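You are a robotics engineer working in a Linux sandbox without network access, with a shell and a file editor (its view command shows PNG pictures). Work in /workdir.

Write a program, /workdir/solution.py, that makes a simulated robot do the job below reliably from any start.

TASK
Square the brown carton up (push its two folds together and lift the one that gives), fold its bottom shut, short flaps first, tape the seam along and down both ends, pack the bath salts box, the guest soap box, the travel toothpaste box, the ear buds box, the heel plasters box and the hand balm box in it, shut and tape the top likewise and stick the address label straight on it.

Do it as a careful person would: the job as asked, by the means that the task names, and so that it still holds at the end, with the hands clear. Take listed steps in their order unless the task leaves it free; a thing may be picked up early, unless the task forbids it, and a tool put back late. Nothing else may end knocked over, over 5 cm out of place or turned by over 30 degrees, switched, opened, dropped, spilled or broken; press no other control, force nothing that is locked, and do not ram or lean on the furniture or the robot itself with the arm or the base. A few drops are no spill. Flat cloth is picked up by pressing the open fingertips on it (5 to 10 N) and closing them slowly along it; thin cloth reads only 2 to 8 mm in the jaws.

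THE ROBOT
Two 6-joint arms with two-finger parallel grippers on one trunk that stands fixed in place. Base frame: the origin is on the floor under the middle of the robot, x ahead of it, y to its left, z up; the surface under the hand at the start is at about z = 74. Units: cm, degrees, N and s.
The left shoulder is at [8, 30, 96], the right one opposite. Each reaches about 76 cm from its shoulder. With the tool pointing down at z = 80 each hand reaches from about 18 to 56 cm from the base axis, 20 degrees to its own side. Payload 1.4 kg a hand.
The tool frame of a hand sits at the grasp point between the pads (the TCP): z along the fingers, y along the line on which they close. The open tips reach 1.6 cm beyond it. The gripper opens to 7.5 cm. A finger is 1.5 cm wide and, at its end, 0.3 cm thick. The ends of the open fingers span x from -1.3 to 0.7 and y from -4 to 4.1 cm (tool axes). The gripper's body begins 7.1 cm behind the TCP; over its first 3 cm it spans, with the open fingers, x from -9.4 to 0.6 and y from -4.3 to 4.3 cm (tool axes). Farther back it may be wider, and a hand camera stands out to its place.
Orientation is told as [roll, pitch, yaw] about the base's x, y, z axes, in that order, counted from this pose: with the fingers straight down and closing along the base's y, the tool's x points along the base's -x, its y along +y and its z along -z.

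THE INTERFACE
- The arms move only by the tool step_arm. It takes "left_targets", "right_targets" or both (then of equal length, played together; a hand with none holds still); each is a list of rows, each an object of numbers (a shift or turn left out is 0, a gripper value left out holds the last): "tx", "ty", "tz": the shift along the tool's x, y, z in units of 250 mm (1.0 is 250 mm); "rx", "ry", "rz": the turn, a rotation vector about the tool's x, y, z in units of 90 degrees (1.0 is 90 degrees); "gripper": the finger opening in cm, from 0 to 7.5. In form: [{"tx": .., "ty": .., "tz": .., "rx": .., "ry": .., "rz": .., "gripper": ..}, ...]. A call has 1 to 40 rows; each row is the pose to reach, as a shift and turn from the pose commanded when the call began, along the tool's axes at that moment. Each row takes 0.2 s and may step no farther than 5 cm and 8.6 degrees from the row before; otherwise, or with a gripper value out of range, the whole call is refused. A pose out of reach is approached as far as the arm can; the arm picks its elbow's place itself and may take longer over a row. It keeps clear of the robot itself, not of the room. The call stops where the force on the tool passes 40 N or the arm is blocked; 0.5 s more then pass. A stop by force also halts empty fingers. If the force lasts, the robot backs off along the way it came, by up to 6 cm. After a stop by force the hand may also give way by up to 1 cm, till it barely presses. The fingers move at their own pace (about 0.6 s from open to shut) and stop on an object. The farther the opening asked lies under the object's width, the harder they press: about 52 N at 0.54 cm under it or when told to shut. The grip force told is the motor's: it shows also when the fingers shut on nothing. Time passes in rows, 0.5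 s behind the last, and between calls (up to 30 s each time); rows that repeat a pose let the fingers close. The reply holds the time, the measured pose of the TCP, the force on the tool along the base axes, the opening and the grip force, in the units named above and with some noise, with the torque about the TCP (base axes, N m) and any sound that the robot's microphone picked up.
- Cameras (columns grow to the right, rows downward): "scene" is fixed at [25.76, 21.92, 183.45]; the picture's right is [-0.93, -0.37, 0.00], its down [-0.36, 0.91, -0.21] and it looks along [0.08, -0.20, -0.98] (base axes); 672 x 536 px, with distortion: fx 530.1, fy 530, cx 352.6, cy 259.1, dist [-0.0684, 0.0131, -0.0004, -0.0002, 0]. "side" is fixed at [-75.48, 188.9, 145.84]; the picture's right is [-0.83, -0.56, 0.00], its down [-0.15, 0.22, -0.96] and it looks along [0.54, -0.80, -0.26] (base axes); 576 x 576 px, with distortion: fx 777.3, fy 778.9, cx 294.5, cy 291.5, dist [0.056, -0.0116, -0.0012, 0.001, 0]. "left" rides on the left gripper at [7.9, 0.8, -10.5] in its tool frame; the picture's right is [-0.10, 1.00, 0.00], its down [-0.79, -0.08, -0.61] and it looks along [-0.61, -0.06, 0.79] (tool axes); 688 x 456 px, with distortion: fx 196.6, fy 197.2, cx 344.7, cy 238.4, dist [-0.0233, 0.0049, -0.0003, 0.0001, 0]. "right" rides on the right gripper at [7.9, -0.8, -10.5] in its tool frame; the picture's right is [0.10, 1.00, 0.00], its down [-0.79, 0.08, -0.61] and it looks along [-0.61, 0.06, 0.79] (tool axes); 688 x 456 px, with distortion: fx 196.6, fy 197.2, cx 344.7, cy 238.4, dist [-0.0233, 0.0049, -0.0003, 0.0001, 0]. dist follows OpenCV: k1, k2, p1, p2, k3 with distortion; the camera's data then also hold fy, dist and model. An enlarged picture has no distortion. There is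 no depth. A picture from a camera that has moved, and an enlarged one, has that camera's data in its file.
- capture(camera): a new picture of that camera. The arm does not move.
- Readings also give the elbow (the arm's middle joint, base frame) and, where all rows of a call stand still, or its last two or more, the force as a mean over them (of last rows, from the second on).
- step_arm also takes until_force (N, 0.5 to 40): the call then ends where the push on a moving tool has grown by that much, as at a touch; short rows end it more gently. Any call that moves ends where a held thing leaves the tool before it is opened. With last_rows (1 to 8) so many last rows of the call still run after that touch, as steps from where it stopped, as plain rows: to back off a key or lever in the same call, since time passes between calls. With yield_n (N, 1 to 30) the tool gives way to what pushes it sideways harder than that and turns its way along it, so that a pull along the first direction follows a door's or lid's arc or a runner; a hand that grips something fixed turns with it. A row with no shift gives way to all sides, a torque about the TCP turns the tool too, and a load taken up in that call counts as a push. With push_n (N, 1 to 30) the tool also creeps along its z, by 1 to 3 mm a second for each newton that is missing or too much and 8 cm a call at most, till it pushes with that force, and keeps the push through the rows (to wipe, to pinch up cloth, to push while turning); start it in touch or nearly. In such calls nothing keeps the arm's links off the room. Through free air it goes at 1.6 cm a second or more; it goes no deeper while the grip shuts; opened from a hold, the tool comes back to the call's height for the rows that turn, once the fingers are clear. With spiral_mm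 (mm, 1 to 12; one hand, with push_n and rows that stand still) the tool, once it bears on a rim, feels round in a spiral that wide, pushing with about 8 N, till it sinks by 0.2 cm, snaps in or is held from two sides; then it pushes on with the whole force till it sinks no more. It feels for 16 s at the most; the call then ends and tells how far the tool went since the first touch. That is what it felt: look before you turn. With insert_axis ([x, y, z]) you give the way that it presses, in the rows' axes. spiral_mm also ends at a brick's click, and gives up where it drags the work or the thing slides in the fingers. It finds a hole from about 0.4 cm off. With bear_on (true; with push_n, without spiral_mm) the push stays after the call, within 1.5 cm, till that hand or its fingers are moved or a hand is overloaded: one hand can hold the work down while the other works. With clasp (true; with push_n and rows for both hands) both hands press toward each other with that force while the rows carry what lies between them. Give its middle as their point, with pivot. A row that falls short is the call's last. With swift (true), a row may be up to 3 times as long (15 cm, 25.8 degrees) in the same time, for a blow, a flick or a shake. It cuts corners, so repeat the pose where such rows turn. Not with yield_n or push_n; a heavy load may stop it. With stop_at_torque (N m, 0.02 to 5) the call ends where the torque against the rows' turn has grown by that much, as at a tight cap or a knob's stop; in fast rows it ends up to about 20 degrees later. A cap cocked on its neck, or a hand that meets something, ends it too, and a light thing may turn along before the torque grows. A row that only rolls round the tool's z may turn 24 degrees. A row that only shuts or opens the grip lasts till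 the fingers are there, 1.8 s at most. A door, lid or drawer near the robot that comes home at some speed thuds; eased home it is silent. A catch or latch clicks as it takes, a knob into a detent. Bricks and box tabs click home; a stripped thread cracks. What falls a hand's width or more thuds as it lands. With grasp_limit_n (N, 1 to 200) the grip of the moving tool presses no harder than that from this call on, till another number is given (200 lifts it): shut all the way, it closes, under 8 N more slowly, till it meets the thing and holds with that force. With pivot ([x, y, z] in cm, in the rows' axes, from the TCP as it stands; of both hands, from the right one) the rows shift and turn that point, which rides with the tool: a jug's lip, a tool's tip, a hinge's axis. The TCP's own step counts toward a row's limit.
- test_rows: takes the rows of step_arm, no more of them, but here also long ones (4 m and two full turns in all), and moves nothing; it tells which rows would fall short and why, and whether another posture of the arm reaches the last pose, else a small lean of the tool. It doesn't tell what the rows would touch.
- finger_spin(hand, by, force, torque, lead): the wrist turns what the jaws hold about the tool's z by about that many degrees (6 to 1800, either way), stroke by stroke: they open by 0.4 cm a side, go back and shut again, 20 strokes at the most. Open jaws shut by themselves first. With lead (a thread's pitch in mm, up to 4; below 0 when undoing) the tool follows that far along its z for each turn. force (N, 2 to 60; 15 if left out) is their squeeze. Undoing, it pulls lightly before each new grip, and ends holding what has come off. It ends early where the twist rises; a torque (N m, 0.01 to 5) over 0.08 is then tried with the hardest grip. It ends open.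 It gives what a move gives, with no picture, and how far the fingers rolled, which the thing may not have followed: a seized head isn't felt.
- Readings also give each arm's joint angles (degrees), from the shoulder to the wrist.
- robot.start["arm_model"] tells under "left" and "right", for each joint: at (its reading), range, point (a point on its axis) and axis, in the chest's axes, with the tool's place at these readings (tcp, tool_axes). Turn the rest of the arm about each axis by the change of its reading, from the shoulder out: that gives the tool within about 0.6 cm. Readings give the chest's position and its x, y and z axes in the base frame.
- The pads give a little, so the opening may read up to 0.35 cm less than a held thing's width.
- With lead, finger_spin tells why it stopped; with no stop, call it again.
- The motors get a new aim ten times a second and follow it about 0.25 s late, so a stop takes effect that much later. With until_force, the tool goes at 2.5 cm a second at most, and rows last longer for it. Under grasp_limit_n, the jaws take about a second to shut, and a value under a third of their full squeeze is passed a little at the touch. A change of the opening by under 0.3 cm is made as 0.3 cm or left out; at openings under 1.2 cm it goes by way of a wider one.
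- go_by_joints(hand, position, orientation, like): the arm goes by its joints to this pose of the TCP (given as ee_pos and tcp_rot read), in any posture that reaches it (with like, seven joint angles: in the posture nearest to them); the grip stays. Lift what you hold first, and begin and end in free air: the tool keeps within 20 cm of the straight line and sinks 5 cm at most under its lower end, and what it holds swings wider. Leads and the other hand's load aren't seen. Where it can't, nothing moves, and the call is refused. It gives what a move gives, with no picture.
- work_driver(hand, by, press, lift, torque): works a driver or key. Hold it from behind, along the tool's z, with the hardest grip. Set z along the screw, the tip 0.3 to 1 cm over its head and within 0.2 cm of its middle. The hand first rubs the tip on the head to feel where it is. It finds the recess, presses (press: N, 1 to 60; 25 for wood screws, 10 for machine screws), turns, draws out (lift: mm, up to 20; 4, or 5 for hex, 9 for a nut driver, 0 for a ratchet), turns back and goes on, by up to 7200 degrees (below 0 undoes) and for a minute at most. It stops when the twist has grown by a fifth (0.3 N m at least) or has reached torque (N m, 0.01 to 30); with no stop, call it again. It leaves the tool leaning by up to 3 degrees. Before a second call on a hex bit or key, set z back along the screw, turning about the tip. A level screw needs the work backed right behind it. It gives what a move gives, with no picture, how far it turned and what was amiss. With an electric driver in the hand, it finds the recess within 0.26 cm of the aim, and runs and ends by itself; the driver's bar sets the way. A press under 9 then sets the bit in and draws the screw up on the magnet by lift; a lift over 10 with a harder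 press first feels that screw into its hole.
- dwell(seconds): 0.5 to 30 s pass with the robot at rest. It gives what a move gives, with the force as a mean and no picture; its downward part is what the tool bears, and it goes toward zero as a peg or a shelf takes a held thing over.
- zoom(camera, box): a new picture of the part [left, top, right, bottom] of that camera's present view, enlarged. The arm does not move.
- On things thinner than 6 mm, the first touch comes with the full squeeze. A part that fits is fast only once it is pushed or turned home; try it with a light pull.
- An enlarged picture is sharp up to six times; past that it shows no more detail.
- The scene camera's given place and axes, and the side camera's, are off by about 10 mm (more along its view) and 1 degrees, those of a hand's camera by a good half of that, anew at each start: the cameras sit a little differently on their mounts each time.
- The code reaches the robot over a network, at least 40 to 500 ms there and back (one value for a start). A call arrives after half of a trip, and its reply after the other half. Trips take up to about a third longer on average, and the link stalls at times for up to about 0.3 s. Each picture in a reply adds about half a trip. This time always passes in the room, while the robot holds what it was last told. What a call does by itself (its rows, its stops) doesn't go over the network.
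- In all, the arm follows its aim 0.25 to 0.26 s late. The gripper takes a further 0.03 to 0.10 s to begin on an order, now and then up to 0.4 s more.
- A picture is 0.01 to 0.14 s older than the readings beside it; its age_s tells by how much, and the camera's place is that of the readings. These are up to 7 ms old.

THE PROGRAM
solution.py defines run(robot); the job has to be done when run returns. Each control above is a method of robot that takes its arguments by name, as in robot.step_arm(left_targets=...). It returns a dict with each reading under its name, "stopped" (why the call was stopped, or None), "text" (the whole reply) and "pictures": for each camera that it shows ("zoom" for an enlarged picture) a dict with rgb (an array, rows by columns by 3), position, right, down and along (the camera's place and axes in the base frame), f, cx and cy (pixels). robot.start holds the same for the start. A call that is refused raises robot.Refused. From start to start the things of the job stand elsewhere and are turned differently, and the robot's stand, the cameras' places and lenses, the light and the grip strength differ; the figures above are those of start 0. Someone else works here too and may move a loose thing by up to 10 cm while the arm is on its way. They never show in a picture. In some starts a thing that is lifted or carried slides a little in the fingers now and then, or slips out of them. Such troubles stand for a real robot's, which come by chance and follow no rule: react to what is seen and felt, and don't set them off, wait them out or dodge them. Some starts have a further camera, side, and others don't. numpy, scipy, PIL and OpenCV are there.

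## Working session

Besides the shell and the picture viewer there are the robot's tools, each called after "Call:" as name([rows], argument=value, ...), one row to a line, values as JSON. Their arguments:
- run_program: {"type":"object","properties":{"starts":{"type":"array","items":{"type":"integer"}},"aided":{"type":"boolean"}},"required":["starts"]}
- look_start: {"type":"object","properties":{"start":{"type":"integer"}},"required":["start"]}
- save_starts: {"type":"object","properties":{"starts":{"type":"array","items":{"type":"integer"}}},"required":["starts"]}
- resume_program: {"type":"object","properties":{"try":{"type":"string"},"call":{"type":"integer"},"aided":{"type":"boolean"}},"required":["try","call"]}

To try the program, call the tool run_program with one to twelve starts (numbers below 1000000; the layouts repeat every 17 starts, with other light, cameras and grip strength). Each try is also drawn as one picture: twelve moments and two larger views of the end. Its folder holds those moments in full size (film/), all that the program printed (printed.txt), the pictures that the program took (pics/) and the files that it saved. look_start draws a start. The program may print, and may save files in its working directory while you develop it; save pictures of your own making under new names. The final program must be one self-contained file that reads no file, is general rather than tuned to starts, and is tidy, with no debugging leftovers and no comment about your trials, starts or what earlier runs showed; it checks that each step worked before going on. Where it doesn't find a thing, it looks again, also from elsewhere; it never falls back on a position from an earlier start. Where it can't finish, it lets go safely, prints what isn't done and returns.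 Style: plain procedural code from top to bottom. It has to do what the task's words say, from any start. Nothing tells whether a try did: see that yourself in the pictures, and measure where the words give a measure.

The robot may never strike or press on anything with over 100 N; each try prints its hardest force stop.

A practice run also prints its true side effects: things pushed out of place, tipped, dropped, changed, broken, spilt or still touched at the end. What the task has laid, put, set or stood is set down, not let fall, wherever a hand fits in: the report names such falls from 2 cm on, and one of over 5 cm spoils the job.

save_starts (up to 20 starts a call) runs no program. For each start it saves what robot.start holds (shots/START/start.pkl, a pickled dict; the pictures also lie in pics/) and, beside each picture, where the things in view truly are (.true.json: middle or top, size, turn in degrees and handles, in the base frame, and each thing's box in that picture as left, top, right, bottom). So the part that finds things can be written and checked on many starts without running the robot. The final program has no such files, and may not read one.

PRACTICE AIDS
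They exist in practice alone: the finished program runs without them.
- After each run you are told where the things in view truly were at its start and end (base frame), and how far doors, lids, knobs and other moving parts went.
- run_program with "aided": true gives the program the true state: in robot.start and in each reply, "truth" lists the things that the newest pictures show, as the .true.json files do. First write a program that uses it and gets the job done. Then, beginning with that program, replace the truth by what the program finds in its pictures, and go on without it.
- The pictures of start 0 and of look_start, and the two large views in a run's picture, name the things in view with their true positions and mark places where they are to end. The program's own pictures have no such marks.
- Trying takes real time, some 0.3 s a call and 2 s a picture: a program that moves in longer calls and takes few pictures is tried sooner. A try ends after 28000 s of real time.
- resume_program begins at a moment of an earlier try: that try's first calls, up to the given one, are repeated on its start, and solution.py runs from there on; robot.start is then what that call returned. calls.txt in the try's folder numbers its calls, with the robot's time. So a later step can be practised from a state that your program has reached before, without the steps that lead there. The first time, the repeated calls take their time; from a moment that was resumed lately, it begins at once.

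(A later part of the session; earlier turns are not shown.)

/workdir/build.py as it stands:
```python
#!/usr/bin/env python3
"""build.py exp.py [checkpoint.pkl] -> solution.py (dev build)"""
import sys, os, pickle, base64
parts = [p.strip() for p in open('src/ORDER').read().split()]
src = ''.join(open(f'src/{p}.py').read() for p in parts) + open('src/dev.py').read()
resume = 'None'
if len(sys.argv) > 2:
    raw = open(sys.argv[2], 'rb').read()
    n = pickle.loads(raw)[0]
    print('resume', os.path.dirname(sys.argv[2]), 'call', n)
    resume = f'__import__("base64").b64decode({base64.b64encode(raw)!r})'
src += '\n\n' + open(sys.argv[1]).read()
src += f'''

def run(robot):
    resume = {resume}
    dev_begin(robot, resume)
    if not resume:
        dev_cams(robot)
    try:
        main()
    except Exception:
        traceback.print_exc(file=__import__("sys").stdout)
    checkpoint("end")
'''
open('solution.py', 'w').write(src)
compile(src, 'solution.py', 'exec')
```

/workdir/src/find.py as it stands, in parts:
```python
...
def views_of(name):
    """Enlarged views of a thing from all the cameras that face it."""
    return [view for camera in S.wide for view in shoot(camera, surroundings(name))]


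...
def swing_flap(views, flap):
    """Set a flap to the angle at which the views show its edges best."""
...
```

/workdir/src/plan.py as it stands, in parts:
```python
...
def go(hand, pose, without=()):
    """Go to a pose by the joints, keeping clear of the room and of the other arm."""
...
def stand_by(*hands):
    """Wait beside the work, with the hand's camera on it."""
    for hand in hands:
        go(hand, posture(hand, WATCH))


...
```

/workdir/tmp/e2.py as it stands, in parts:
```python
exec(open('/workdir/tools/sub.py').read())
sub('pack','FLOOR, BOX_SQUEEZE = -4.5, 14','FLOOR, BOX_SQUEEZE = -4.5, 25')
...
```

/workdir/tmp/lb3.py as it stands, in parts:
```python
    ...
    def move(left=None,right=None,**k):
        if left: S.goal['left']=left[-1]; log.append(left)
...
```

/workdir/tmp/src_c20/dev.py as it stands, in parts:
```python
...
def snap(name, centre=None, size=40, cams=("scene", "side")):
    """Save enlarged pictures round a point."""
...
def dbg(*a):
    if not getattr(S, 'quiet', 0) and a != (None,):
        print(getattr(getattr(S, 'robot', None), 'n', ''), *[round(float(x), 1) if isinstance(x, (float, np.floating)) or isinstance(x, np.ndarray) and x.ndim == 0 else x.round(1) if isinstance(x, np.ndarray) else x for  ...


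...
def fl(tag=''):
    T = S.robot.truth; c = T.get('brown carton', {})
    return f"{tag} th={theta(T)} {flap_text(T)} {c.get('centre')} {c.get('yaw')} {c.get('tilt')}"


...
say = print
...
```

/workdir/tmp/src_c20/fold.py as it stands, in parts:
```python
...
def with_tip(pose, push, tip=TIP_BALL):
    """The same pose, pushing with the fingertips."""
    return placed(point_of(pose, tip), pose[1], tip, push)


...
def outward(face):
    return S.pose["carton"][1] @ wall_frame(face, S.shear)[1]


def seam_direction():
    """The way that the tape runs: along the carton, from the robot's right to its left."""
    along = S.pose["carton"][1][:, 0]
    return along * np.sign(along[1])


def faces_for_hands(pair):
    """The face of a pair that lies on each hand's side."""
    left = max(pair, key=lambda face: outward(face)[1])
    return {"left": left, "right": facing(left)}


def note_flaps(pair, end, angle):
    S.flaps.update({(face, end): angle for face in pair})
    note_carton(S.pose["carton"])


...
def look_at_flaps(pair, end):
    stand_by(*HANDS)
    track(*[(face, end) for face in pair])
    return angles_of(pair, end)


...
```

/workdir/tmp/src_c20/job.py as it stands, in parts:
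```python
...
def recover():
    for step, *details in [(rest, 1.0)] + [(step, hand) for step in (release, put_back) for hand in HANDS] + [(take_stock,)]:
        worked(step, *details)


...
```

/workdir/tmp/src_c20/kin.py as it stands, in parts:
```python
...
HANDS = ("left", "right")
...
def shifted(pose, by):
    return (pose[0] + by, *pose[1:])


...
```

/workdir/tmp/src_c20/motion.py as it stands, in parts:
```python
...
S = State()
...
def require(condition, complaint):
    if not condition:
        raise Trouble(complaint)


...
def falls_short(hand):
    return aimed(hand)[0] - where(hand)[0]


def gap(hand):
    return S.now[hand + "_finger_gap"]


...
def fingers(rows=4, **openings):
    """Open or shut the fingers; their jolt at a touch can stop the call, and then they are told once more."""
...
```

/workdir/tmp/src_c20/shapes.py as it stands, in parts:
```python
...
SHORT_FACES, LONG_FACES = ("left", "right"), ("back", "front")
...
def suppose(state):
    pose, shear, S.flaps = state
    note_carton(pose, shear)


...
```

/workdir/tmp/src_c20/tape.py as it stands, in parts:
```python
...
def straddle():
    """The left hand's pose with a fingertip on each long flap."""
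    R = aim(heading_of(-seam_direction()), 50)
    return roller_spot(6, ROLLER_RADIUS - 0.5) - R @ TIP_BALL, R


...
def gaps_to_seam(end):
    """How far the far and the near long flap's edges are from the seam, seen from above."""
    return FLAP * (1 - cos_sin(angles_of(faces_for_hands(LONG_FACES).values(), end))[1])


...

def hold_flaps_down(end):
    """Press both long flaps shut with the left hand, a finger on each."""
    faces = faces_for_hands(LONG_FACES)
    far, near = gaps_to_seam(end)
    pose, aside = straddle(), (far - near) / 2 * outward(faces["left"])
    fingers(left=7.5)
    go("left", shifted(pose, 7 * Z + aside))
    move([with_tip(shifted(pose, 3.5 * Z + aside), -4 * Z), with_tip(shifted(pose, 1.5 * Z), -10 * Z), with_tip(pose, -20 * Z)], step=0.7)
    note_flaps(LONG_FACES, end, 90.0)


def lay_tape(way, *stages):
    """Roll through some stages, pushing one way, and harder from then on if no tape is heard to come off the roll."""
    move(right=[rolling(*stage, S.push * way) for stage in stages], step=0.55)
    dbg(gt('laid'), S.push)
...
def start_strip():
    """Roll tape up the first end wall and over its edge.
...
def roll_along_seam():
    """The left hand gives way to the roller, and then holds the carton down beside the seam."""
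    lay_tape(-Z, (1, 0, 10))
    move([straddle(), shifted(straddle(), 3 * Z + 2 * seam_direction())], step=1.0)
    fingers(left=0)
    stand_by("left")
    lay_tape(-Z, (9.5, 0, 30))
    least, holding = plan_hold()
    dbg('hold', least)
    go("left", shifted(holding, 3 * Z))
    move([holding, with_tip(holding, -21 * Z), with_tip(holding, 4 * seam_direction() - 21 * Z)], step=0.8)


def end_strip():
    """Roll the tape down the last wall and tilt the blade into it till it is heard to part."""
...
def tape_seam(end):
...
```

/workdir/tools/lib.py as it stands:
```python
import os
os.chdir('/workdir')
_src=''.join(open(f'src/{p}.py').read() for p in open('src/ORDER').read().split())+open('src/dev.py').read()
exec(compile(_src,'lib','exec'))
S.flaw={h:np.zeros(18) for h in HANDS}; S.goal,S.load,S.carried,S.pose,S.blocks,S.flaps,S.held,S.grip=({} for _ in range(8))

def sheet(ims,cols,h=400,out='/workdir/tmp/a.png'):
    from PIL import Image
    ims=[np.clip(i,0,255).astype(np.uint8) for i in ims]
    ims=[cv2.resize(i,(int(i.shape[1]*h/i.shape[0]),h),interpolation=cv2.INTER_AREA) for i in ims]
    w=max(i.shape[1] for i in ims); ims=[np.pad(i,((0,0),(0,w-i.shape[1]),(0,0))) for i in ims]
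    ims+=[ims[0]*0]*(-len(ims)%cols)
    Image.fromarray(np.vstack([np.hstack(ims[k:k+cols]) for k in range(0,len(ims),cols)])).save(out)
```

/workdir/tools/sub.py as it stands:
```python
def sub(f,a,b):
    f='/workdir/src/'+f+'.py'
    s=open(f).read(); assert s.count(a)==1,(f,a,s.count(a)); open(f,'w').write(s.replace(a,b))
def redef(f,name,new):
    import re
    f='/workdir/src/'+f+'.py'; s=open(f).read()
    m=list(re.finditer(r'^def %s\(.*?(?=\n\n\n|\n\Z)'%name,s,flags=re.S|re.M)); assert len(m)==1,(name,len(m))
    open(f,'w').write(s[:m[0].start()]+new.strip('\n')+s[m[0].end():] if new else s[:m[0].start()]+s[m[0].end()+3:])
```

Call:
resume_program(try="runs/124_start106", call=369, aided=true)

```text
start 106: the program ran to its end; ended at 937 s after 23 calls; force stops 0; side effects: parcel back bottom is still touched; parcel front bottom is still touched; picture: runs/126_start106/film.png
truly, at the start (base frame, cm): brown carton middle [41.7, 0.3, 74.2], turned -63.0 degrees; bath salts box middle [36.9, 39.8, 76.0], turned -112.0 degrees; brown carton inside top [37.7, -1.7, 81.8], turned -63.0 degrees; guest soap box middle [38.3, 29.3, 75.5], turned 3.0 degrees; travel toothpaste box middle [63.6, 15.8, 75.4], turned 111.0 degrees; ear buds box middle [60.9, -27.8, 75.9], turned -164.0 degrees; heel plasters box middle [52.5, 19.9, 75.2], turned 0.0 degrees; hand balm box middle [34.5, -29.7, 76.0], turned -136.0 degrees; address label middle [60.7, 33.7, 81.5], turned -106.0 degrees; brown carton left bottom flap middle [32.5, -0.3, 74.8], turned to 0.0 degrees (shut 90.0, open 0.0); brown carton front bottom flap middle [33.7, -3.7, 74.2], turned to 0.0 degrees (shut 90.0, open 0.0); brown carton left top flap middle [47.7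, 7.3, 74.8], turned to 0.0 degrees (shut 90.0, open 0.0); brown carton left wall middle [40.1, 3.5, 74.8], turned to 2.0 degrees (shut 90.0, open 0.0); brown carton back bottom flap middle [40.5, -17.1, 75.1], turned to 0.0 degrees (shut 90.0, open 0.0); brown carton front top flap middle [49.6, 4.3, 74.2], turned to 0.0 degrees (shut 90.0, open 0.0); brown carton right bottom flap middle [42.4, -20.0, 74.4], turned to -0.0 degrees (shut 90.0, open 0.0)
truly, at the end (base frame, cm): brown carton middle [45.7, -14.7, 86.6], turned -26.0 degrees; bath salts box middle [36.9, 39.8, 76.0], turned -112.0 degrees; brown carton inside top [49.1, -7.9, 91.1], turned -26.0 degrees; guest soap box middle [38.3, 29.3, 75.5], turned 3.0 degrees; travel toothpaste box middle [68.3, 21.6, 75.4], turned -179.0 degrees; ear buds box middle [55.6, -39.6, 75.9], turned 170.0 degrees; heel plasters box middle [51.2, 47.9, 75.2], turned 22.0 degrees; hand balm box middle [35.8, -39.5, 76.0], turned -18.0 degrees; address label middle [60.7, 33.7, 81.5], turned -106.0 degrees; brown carton left bottom flap middle [42.8, -4.9, 91.3], turned to 90.0 degrees (shut 90.0, open 0.0); brown carton back bottom flap middle [51.5, -4.6, 92.7], turned to 75.5 degrees (shut 90.0, open 0.0); brown carton left wall middle [39.4, -3.0, 86.6], turned to 87.4 degrees (shut 90.0, open 0.0); brown carton front bottom flap middle [47.4, -11.3, 91.7], turned to 90.3 degrees (shut 90.0, open 0.0); brown carton back wall middle [53.1, -1.3, 86.6], turned to 92.6 degrees (shut 90.0, open 0.0); brown carton right bottom flap middle [56.1, -11.2, 91.1], turned to 93.1 degrees (shut 90.0, open 0.0); brown carton left top flap middle [39.5, -3.0, 78.1], turned to 0.9 degrees (shut 90.0, open 0.0)
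truly, parts that move: brown carton left bottom flap turns from 90 (shut) to 0 (open) degrees: 0 at the start, 0 to 90 on the way, 90 at the end; brown carton front bottom flap turns from 90 (shut) to 0 (open) degrees: 0 at the start, 0 to 90.3 on the way, 90.3 at the end; brown carton left top flap turns from 90 (shut) to 0 (open) degrees: 0 at the start, 0 to 0.9 on the way, 0.9 at the end; brown carton left wall turns from 90 (shut) to 0 (open) degrees: 2 at the start, 2 to 87.4 on the way, 87.4 at the end; brown carton back bottom flap turns from 90 (shut) to 0 (open) degrees: 0 at the start, 0 to 75.5 on the way, 75.5 at the end; brown carton front top flap turns from 90 (shut) to 0 (open) degrees: 0 at the start, 0 to 2 on the way, 2 at the end; brown carton right bottom flap turns from 90 (shut) to 0 (open) degrees: -0 at the start, -0 to 93.1 on the way, 93.1 at the end; brown carton right wall turns from 90 (shut) to 0 (open) degrees: 87.4 at the start, 87.4 to 87.4 on the way, 87.4 at the end
{'left': 'back', 'right': 'front'} 3.466246276673634 1.8953569098198824 [0.35 0.7  0.  ] [32.74 48.5 ]
h0 th=87.4 bb=34 fb=50 lb=90 rb=93 [45.9, -14.3, 86.6] -26.0 90
h1 th=87.4 bb=45 fb=59 lb=90 lt=1 rb=93 [45.9, -14.3, 86.6] -26.0 90 [ 0.2 -0.1  0.1] 7.47
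h2 th=87.4 bb=68 fb=76 lb=90 lt=1 rb=93 [45.9, -14.3, 86.6] -26.0 90 [ 0.1 -0.4  0.1] 7.47
h3 th=87.4 bb=76 fb=90 lb=90 lt=1 rb=93 [45.7, -14.7, 86.6] -26.0 90 [-0.1 -1.4  0.8] 7.49
```

```bash
cd /workdir && python3 - <<'E'
exec(open('/workdir/tools/lib.py').read())
from PIL import Image
sheet([np.array(Image.open(f'runs/126_start106/s_h{k}.png')) for k in (0,2,3)],1,330)
E
```

```text
(no output)
```

View /workdir/tmp/a.png

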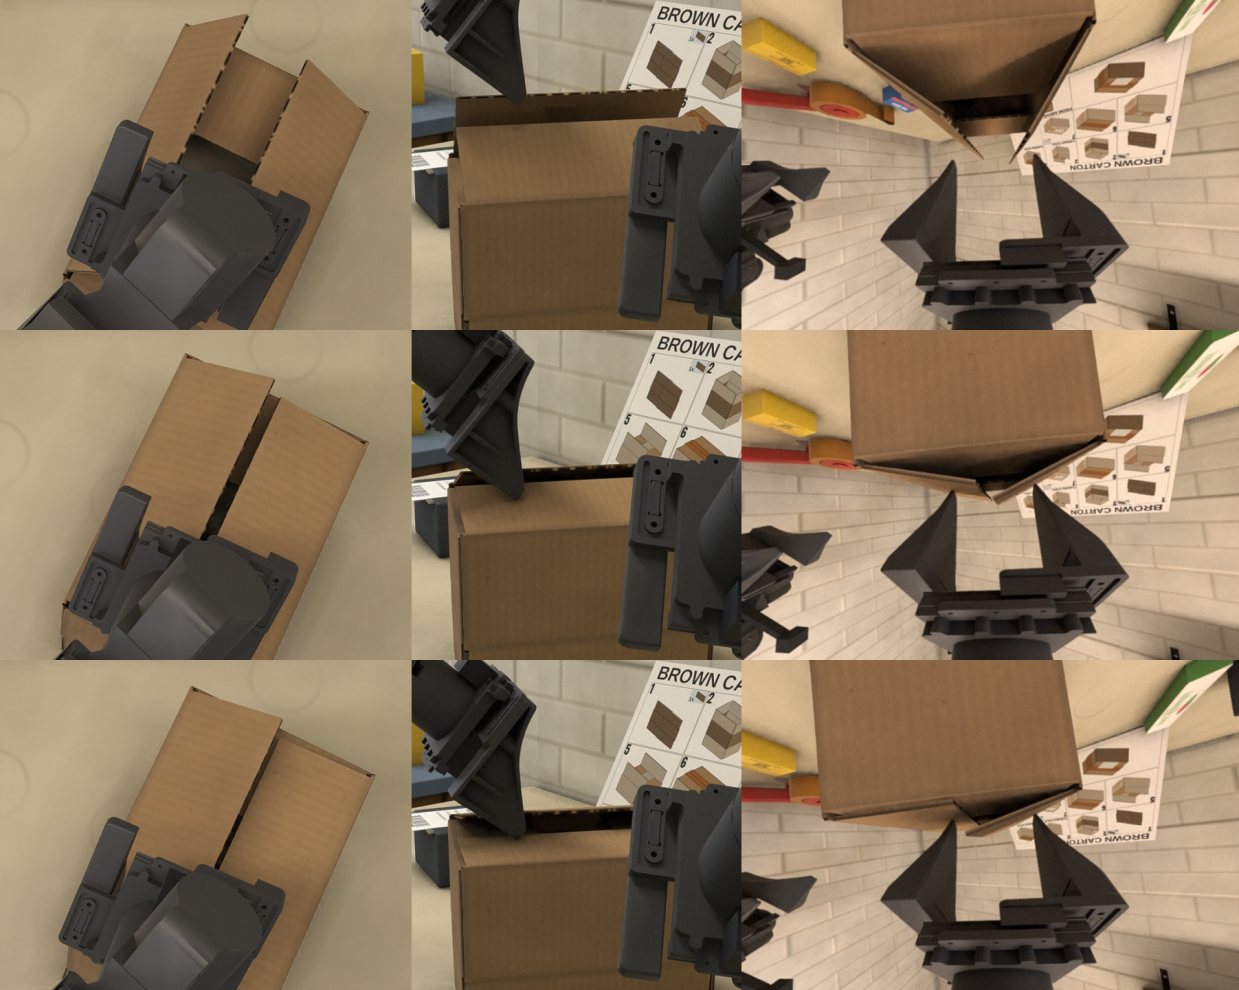

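```bash
cd /workdir && export OMP_NUM_THREADS=1 && cat > exp/r1.py <<'E'
def measure(end):
    note_flaps(LONG_FACES, end, 90.0)
    views = views_of('carton'); out = []
    for face in faces_for_hands(LONG_FACES).values():
        swing_flap(views, (face, end)); out.append(S.flaps[face, end])
    note_flaps(LONG_FACES, end, 90.0)
    return out
def main():
    end = 'bottom'
    look_at_flaps(LONG_FACES, end)
    faces = faces_for_hands(LONG_FACES)
    far, near = gaps_to_seam(end)
    pose, aside = straddle(), (far - near) / 2 * outward(faces["left"])
    fingers(left=7.5)
    go("left", shifted(pose, 7 * Z + aside))
    c = S.pose['carton'][0] + 6 * Z
    move([with_tip(shifted(pose, 3.5 * Z + aside), -4 * Z), with_tip(shifted(pose, 1.5 * Z), -8 * Z)], step=0.7)
    say(fl('a'), falls_short('left').round(1), gap('left'), measure(end))
    move([with_tip(shifted(pose, 1.5 * Z), -8 * Z)], grip={'left': 4.5}, hold=2)
    say(fl('b'), falls_short('left').round(1), gap('left'), measure(end))
    snap('h2', c, 30, ('scene', 'side', 'left'))
    move([with_tip(pose, -20 * Z)], step=0.7)
    say(fl('c'), falls_short('left').round(1), gap('left'), measure(end))
    snap('h3', c, 30, ('scene', 'side', 'left'))
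E
python3 build.py exp/r1.py runs/124_start106/ck_08.pkl
```

```text
resume runs/124_start106 call 369
```

Call:
resume_program(try="runs/124_start106", call=369, aided=true)

```text
start 106: the program ran to its end; ended at 940 s after 26 calls; force stops 0; side effects: parcel back bottom is still touched; parcel front bottom is still touched; picture: runs/127_start106/film.png
truly, at the start (base frame, cm): brown carton middle [41.7, 0.3, 74.2], turned -63.0 degrees; bath salts box middle [36.9, 39.8, 76.0], turned -112.0 degrees; brown carton inside top [37.7, -1.7, 81.8], turned -63.0 degrees; guest soap box middle [38.3, 29.3, 75.5], turned 3.0 degrees; travel toothpaste box middle [63.6, 15.8, 75.4], turned 111.0 degrees; ear buds box middle [60.9, -27.8, 75.9], turned -164.0 degrees; heel plasters box middle [52.5, 19.9, 75.2], turned 0.0 degrees; hand balm box middle [34.5, -29.7, 76.0], turned -136.0 degrees; address label middle [60.7, 33.7, 81.5], turned -106.0 degrees; brown carton left bottom flap middle [32.5, -0.3, 74.8], turned to 0.0 degrees (shut 90.0, open 0.0); brown carton front bottom flap middle [33.7, -3.7, 74.2], turned to 0.0 degrees (shut 90.0, open 0.0); brown carton left top flap middle [47.7, 7.3, 74.8], turned to 0.0 degrees (shut 90.0, open 0.0); brown carton left wall middle [40.1, 3.5, 74.8], turned to 2.0 degrees (shut 90.0, open 0.0); brown carton back bottom flap middle [40.5, -17.1, 75.1], turned to 0.0 degrees (shut 90.0, open 0.0); brown carton front top flap middle [49.6, 4.3, 74.2], turned to 0.0 degrees (shut 90.0, open 0.0); brown carton right bottom flap middle [42.4, -20.0, 74.4], turned to -0.0 degrees (shut 90.0, open 0.0)
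truly, at the end (base frame, cm): brown carton middle [45.7, -14.8, 86.6], turned -26.0 degrees; bath salts box middle [36.9, 39.8, 76.0], turned -112.0 degrees; brown carton inside top [49.1, -7.9, 91.1], turned -26.0 degrees; guest soap box middle [38.3, 29.3, 75.5], turned 3.0 degrees; travel toothpaste box middle [68.3, 21.6, 75.4], turned -179.0 degrees; ear buds box middle [55.6, -39.6, 75.9], turned 170.0 degrees; heel plasters box middle [51.2, 47.9, 75.2], turned 22.0 degrees; hand balm box middle [35.8, -39.5, 76.0], turned -18.0 degrees; address label middle [60.7, 33.7, 81.5], turned -106.0 degrees; brown carton left bottom flap middle [42.7, -4.9, 91.3], turned to 90.1 degrees (shut 90.0, open 0.0); brown carton back bottom flap middle [51.4, -4.7, 91.7], turned to 90.3 degrees (shut 90.0, open 0.0); brown carton front bottom flap middle [47.4, -11.3, 91.7], turned to 90.3 degrees (shut 90.0, open 0.0); brown carton left wall middle [39.4, -3.0, 86.6], turned to 87.4 degrees (shut 90.0, open 0.0); brown carton back wall middle [53.1, -1.3, 86.6], turned to 92.6 degrees (shut 90.0, open 0.0); brown carton right bottom flap middle [56.1, -11.2, 91.1], turned to 93.1 degrees (shut 90.0, open 0.0); brown carton left top flap middle [39.5, -3.0, 78.1], turned to 0.9 degrees (shut 90.0, open 0.0)
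truly, parts that move: brown carton left bottom flap turns from 90 (shut) to 0 (open) degrees: 0 at the start, 0 to 90.1 on the way, 90.1 at the end; brown carton front bottom flap turns from 90 (shut) to 0 (open) degrees: 0 at the start, 0 to 90.3 on the way, 90.3 at the end; brown carton left top flap turns from 90 (shut) to 0 (open) degrees: 0 at the start, 0 to 0.9 on the way, 0.9 at the end; brown carton left wall turns from 90 (shut) to 0 (open) degrees: 2 at the start, 2 to 87.4 on the way, 87.4 at the end; brown carton back bottom flap turns from 90 (shut) to 0 (open) degrees: 0 at the start, 0 to 90.3 on the way, 90.3 at the end; brown carton front top flap turns from 90 (shut) to 0 (open) degrees: 0 at the start, 0 to 2 on the way, 2 at the end; brown carton right bottom flap turns from 90 (shut) to 0 (open) degrees: -0 at the start, -0 to 93.1 on the way, 93.1 at the end; brown carton right wall turns from 90 (shut) to 0 (open) degrees: 87.4 at the start, 87.4 to 87.4 on the way, 87.4 at the end
a th=87.4 bb=65 fb=72 lb=90 lt=1 rb=93 [45.9, -14.3, 86.6] -26.0 90 [-0.  -0.3 -0.2] 7.49 [66.0, 74.0]
b th=87.4 bb=69 fb=81 lb=90 lt=1 rb=93 [45.6, -15.0, 86.6] -26.0 90 [-0.3 -0.7  0. ] 4.5 [82.0, 70.0]
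c th=87.4 bb=90 fb=90 lb=90 lt=1 rb=93 [45.7, -14.8, 86.6] -26.0 90 [ 0.2 -0.   0.6] 4.48 [6.0, 94.0]
```

```bash
cd /workdir && export OMP_NUM_THREADS=1 && cat > tmp/e3.py <<'E'
exec(open('/workdir/tools/sub.py').read())
redef('tape','hold_flaps_down','''def hold_flaps_down(end):
    """Press both long flaps shut with the left hand, a finger on each, near their free edges."""
    far, near = gaps_to_seam(end)
    pose, across = straddle(), outward(faces_for_hands(LONG_FACES)["left"])
    aside = (far - near) / 2 * across
    fingers(left=7.5)
    go("left", shifted(pose, 7 * Z + aside))
    move([with_tip(shifted(pose, 3.5 * Z + aside), -4 * Z), with_tip(shifted(pose, 1.5 * Z), -8 * Z)], step=0.7)
    fingers(3, left=4.5)
    move([with_tip(pose, -20 * Z)], step=0.7)
    dbg(fl('held'), falls_short("left") @ across, falls_short("left")[2])
    require(abs(falls_short("left") @ across) < 1.8 and falls_short("left")[2] > -1.2, "the long flaps do not shut")
    note_flaps(LONG_FACES, end, 90.0)
''')
sub('tape','''    move([straddle(), shifted(straddle(), 3 * Z + 2 * seam_direction())], step=1.0)
    fingers(left=0)
    stand_by("left")
''','''    move([straddle(), shifted(straddle(), 7 * Z + 4 * seam_direction())], step=1.2)
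    stand_by("left")
    fingers(left=0)
''')
sub('tape','''    hold_flaps_down(end)
    start_strip()
    roll_along_seam()
    end_strip()
''','''    try:
        hold_flaps_down(end)
        start_strip()
        roll_along_seam()
        end_strip()
    except Trouble:
        suppose(S.seen)
        raise
''')
sub('job','''[(step, hand) for step in (release, put_back) for hand in HANDS]''','''[(step, hand) for step in (release, put_back) for hand in HANDS[::-1]]''')
E
python3 tmp/e3.py; grep -n "def suppose" -B8 -A10 src/shapes.py | head -50; cat > exp/r1.py <<'E'
def main():
    tape_seam('bottom'); say('taped')
E
python3 build.py exp/r1.py runs/124_start106/ck_08.pkl
```

```text
127-    for name, blocks in carton_parts(S.flaps, S.shear).items():
128-        S.blocks[name] = blocks_at(pose, blocks)
129-
130-
131-def carton_state():
132-    return S.pose["carton"], S.shear, dict(S.flaps)
133-
134-
135:def suppose(state):
136-    pose, shear, S.flaps = state
137-    note_carton(pose, shear)
138-
139-
140-def supposing(pose, judge, flaps={}):
141-    """What a function gives if the carton stands square at this pose, with some flaps at other angles."""
142-    before = carton_state()
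143-    suppose((pose, 90.0, {**S.flaps, **flaps}))
144-    try:
145-        return judge()
resume runs/124_start106 call 369
```

Call:
resume_program(try="runs/124_start106", call=369, aided=true)

```text
start 106: the program ran to its end; ended at 1093 s after 66 calls; force stops 0; side effects: none; picture: runs/128_start106/film.png
truly, at the start (base frame, cm): brown carton middle [41.7, 0.3, 74.2], turned -63.0 degrees; bath salts box middle [36.9, 39.8, 76.0], turned -112.0 degrees; brown carton inside top [37.7, -1.7, 81.8], turned -63.0 degrees; guest soap box middle [38.3, 29.3, 75.5], turned 3.0 degrees; travel toothpaste box middle [63.6, 15.8, 75.4], turned 111.0 degrees; ear buds box middle [60.9, -27.8, 75.9], turned -164.0 degrees; heel plasters box middle [52.5, 19.9, 75.2], turned 0.0 degrees; hand balm box middle [34.5, -29.7, 76.0], turned -136.0 degrees; address label middle [60.7, 33.7, 81.5], turned -106.0 degrees; brown carton left bottom flap middle [32.5, -0.3, 74.8], turned to 0.0 degrees (shut 90.0, open 0.0); brown carton front bottom flap middle [33.7, -3.7, 74.2], turned to 0.0 degrees (shut 90.0, open 0.0); brown carton left top flap middle [47.7, 7.3, 74.8], turned to 0.0 degrees (shut 90.0, open 0.0); brown carton left wall middle [40.1, 3.5, 74.8], turned to 2.0 degrees (shut 90.0, open 0.0); brown carton back bottom flap middle [40.5, -17.1, 75.1], turned to 0.0 degrees (shut 90.0, open 0.0); brown carton front top flap middle [49.6, 4.3, 74.2], turned to 0.0 degrees (shut 90.0, open 0.0); brown carton right bottom flap middle [42.4, -20.0, 74.4], turned to -0.0 degrees (shut 90.0, open 0.0)
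truly, at the end (base frame, cm): brown carton middle [45.8, -14.6, 86.6], turned -26.0 degrees; bath salts box middle [36.9, 39.8, 76.0], turned -112.0 degrees; brown carton inside top [49.2, -7.7, 91.1], turned -26.0 degrees; guest soap box middle [38.3, 29.3, 75.5], turned 3.0 degrees; travel toothpaste box middle [68.3, 21.6, 75.4], turned -179.0 degrees; ear buds box middle [55.6, -39.6, 75.9], turned 170.0 degrees; heel plasters box middle [51.2, 47.9, 75.2], turned 22.0 degrees; hand balm box middle [35.8, -39.5, 76.0], turned -18.0 degrees; address label middle [60.7, 33.7, 81.5], turned -106.0 degrees; brown carton front bottom flap middle [47.5, -11.2, 91.7], turned to 90.3 degrees (shut 90.0, open 0.0); red tape gun middle [43.2, -54.7, 76.9], turned 37.0 degrees; brown carton front top flap middle [45.8, -14.5, 77.8], turned to 1.0 degrees (shut 90.0, open 0.0); brown carton right bottom flap middle [56.2, -11.0, 91.1], turned to 93.1 degrees (shut 90.0, open 0.0); brown carton left bottom flap middle [42.8, -4.7, 91.3], turned to 90.8 degrees (shut 90.0, open 0.0); brown carton right wall middle [59.5, -12.8, 86.6], turned to 87.4 degrees (shut 90.0, open 0.0); brown carton left wall middle [39.5, -2.9, 86.6], turned to 87.4 degrees (shut 90.0, open 0.0)
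truly, parts that move: brown carton left bottom flap turns from 90 (shut) to 0 (open) degrees: 0 at the start, 0 to 90.8 on the way, 90.8 at the end; brown carton front bottom flap turns from 90 (shut) to 0 (open) degrees: 0 at the start, 0 to 90.4 on the way, 90.3 at the end; brown carton left top flap turns from 90 (shut) to 0 (open) degrees: 0 at the start, 0 to 0.9 on the way, 0.9 at the end; brown carton left wall turns from 90 (shut) to 0 (open) degrees: 2 at the start, 2 to 87.4 on the way, 87.4 at the end; brown carton back bottom flap turns from 90 (shut) to 0 (open) degrees: 0 at the start, 0 to 90.4 on the way, 90.4 at the end; brown carton front top flap turns from 90 (shut) to 0 (open) degrees: 0 at the start, 0 to 2 on the way, 1 at the end; brown carton right bottom flap turns from 90 (shut) to 0 (open) degrees: -0 at the start, -0 to 93.1 on the way, 93.1 at the end; brown carton right wall turns from 90 (shut) to 0 (open) degrees: 87.4 at the start, 87.4 to 87.4 on the way, 87.4 at the end
Traceback (most recent call last):
  File "solution.py", line 3327, in run
    main()
    ~~~~^^
  File "solution.py", line 3318, in main
    tape_seam('bottom'); say('taped')
    ~~~~~~~~~^^^^^^^^^^
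  File "solution.py", line 2417, in tape_seam
    require(all(map(end_is_taped, HANDS)), "the tape does not run down both ends")
    ~~~~~~~^^^^^^^^^^^^^^^^^^^^^^^^^^^^^^^^^^^^^^^^^^^^^^^^^^^^^^^^^^^^^^^^^^^^^^^
  File "solution.py", line 190, in require
    raise Trouble(complaint)
<run_path>.Trouble: the tape does not run down both ends
```

```bash
cd /workdir && grep -v "^SEEN" runs/128_start106/log.txt | cut -c1-220 | head -50; ls runs/128_start106 | grep -v rec_ | tr '\n' ' '; ls runs/128_start106/pics/*.png | tail -5
```

```text
374 TRACK true [49.6 -7.6 86.6] hd -26 up [-0.  0. -1.] th 87 fb=50 ft=2 lb=90 rb=93 | prior (0.1,-0.3,-0.0) hd -0.2 sh -0 lb+6 rb+4 | seen (0.1,-0.3,-0.0) hd -0.2 sh 0 lb+6 rb+4 0.89
376 SEEN gun -0.2,-0.2,-2 moved 0.1
380 SEEN gun -0.1,-0.3,0 moved 0.1
387 in hand fit [82.5 60.3 82.5 60.3]
387 INHAND gun prior [ 0.  -0.1  0.4] seen [-0.1 -0.4  0.3] turned 0.4
389 TRACK true [49.6 -7.6 86.6] hd -26 up [-0. -0. -1.] th 87 bb=34 fb=50 lb=90 rb=93 | prior (0.1,-0.3,-0.0) hd -0.1 sh 0 lb+6 rb+4 | seen (0.1,-0.3,-0.0) hd -0.1 sh 0 lb+6 rb+4 0.88
395 held th=87.4 bb=90 fb=90 lb=90 rb=93 [45.7, -14.8, 86.6] -26.0 90 0.1 0.7
  [call 398 heard: rip]
398 press roller [-11.6   0.4  -6.2] b=8 C [45.7, -14.7, 86.6] -26.0
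  [call 399 heard: rip]
400 above roller [-8.9 -0.1  0.2] b=9 C [45.7, -14.7, 86.6] -26.0
401 landed roller [-9.7 -0.6  0.1] b=11 C [45.7, -14.7, 86.6] -26.0
  [call 402 heard: rip]
402 laid roller [-8.9 -0.6 -0.1] b=13 C [45.8, -14.6, 86.6] -26.0 8
  [call 403 heard: rip, rip]
403 laid roller [-1.2 -0.5 -0.1] b=14 C [45.8, -14.6, 86.6] -26.0 8
  [call 408 heard: rip, rip, rip, rip, rip]
408 laid roller [ 8.5 -0.2 -0.1] b=32 C [45.8, -14.6, 86.6] -26.0 8
408 hold 3.0
  [call 414 heard: snap, rip]
414 laid roller [12.2  0.1 -4.7] b=58 C [45.8, -14.5, 86.6] -26.0 7
  [call 415 heard: rip]
415 laid roller [12.2  0.  -6.3] b=56 C [45.8, -14.5, 86.6] -26.0 7
  [call 416 heard: snap]
416 cut roller [12.5 -0.9 -5.9] b=28 C [46.0, -14.1, 86.6] -26.0
430 TRACK true [49.5 -7.9 86.6] hd -26 up [-0.  0. -1.] th 87 fb=90 ft=1 lb=91 rb=93 | prior (0.3,0.0,-0.0) hd -0.2 sh 0 rb-3 | seen (0.1,-0.3,-0.0) hd -0.1 sh -0 rb-3 0.69
431 brighter [-2.7 -3.  -2.9 -2.5 -2.8] redder [2.  2.1 2.  2.  2. ]
435 brighter [-0.3 -2.4 -3. ] redder [-0.1  2.1  2.2]
== checkpoint end at call 435 t=1093.1
calls.txt ck_end.pkl film film.png log.txt pics printed.txt s_0434_endleft.png solution.py runs/128_start106/pics/481_zoom.png
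runs/128_start106/pics/482_zoom.png
runs/128_start106/pics/483_zoom.png
runs/128_start106/pics/484_zoom.png
runs/128_start106/pics/487_zoom.png
```

View /workdir/runs/128_start106/s_0434_endleft.png

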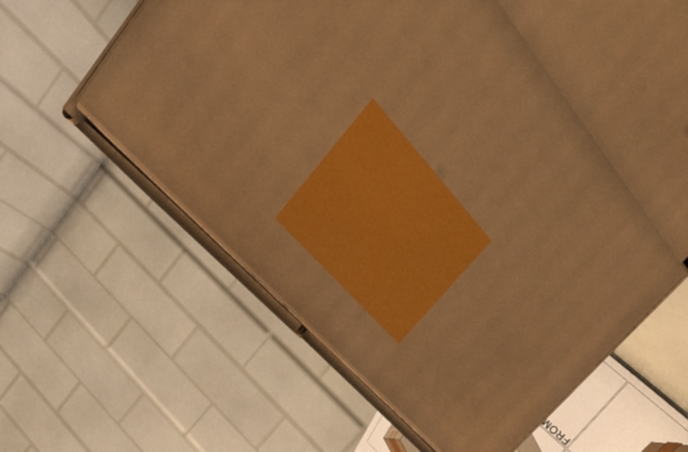

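```bash
cd /workdir && grep -c "heard: snap, rip\|snap, rip" runs/1[12]*/log.txt | grep -v ":0"; for r in 124_start105 124_start120; do grep -A14 "press roller" runs/$r/log.txt | head -15 | cut -c1-90; done
```

```text
runs/110_start17/log.txt:1
runs/110_start19/log.txt:2
runs/110_start22/log.txt:2
runs/110_start23/log.txt:2
runs/110_start25/log.txt:2
runs/110_start26/log.txt:1
runs/110_start28/log.txt:2
runs/113_start18/log.txt:1
runs/113_start29/log.txt:2
runs/113_start30/log.txt:1
runs/113_start32/log.txt:2
runs/113_start34/log.txt:1
runs/113_start37/log.txt:2
runs/113_start38/log.txt:1
runs/113_start41/log.txt:2
runs/113_start44/log.txt:3
runs/117_start35/log.txt:1
runs/117_start45/log.txt:2
runs/117_start50/log.txt:2
runs/117_start54/log.txt:1
runs/117_start56/log.txt:2
runs/117_start58/log.txt:2
runs/117_start61/log.txt:2
runs/117_start65/log.txt:2
runs/121_start68/log.txt:1
runs/121_start70/log.txt:2
runs/121_start72/log.txt:1
runs/121_start74/log.txt:2
runs/121_start78/log.txt:2
runs/121_start80/log.txt:1
runs/121_start81/log.txt:1
runs/121_start82/log.txt:2
runs/121_start83/log.txt:2
runs/121_start94/log.txt:2
runs/122_start103/log.txt:2
runs/122_start104/log.txt:2
runs/122_start109/log.txt:2
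runs/122_start110/log.txt:2
runs/122_start113/log.txt:2
runs/122_start114/log.txt:2
runs/122_start115/log.txt:1
runs/122_start116/log.txt:1
runs/122_start118/log.txt:1
runs/124_start105/log.txt:2
runs/124_start107/log.txt:1
runs/124_start118/log.txt:1
runs/124_start119/log.txt:1
runs/124_start120/log.txt:2
runs/124_start121/log.txt:2
runs/124_start125/log.txt:2
runs/124_start126/log.txt:1
runs/124_start127/log.txt:2
runs/124_start130/log.txt:2
runs/124_start131/log.txt:2
runs/128_start106/log.txt:1
355 press roller [-11.5   0.2  -4.8] b=8 C [46.1, -14.6, 86.6] -27.0
357 above roller [-9.5  0.1  1. ] b=9 C [46.1, -14.6, 86.6] -27.0
358 landed roller [-9.8 -0.3  0.3] b=11 C [46.1, -14.6, 86.6] -27.0
  [call 359 heard: rip, rip]
359 laid roller [-8.  -0.1  0.1] b=11 C [46.1, -14.6, 86.6] -27.0 8
  [call 360 heard: rip, rip]
360 laid roller [-0.5 -0.1  0.1] b=12 C [46.1, -14.6, 86.6] -27.0 8
  [call 365 heard: rip, rip, rip, rip, rip]
365 laid roller [ 8.8  0.2 -0. ] b=31 C [46.1, -14.5, 86.6] -27.0 8
365 hold 2.9
  [call 371 heard: rip, rip]
371 laid roller [12.1 -0.1 -3.9] b=57 C [46.2, -14.5, 86.6] -27.0 7
  [call 372 heard: rip]
372 laid roller [12.1 -0.2 -5.5] b=56 C [46.2, -14.5, 86.6] -27.0 7
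  [call 373 heard: snap]
375 press roller [-11.5   0.1  -5. ] b=8 C [45.4, -14.9, 86.6] -27.0
  [call 376 heard: rip]
377 above roller [-10.9  -0.2   2.1] b=12 C [45.3, -14.9, 86.6] -27.0
378 landed roller [-9.5 -0.5  0.8] b=11 C [45.5, -14.7, 86.6] -27.0
  [call 379 heard: rip, rip]
379 laid roller [-7.7 -0.1  0.1] b=12 C [45.6, -14.4, 86.6] -27.0 8
  [call 380 heard: rip, rip]
380 laid roller [-0.6 -0.1  0.1] b=12 C [45.6, -14.4, 86.6] -27.0 8
  [call 385 heard: rip, rip, rip, rip, rip]
385 laid roller [ 8.8  0.3 -0.1] b=31 C [45.6, -14.3, 86.6] -27.0 8
385 hold 3.4
  [call 391 heard: rip, rip]
391 laid roller [12.  0. -4.] b=58 C [45.6, -14.3, 86.6] -27.0 7
  [call 392 heard: rip]
392 laid roller [12.   0.  -5.7] b=56 C [45.7, -14.3, 86.6] -27.0 7
```

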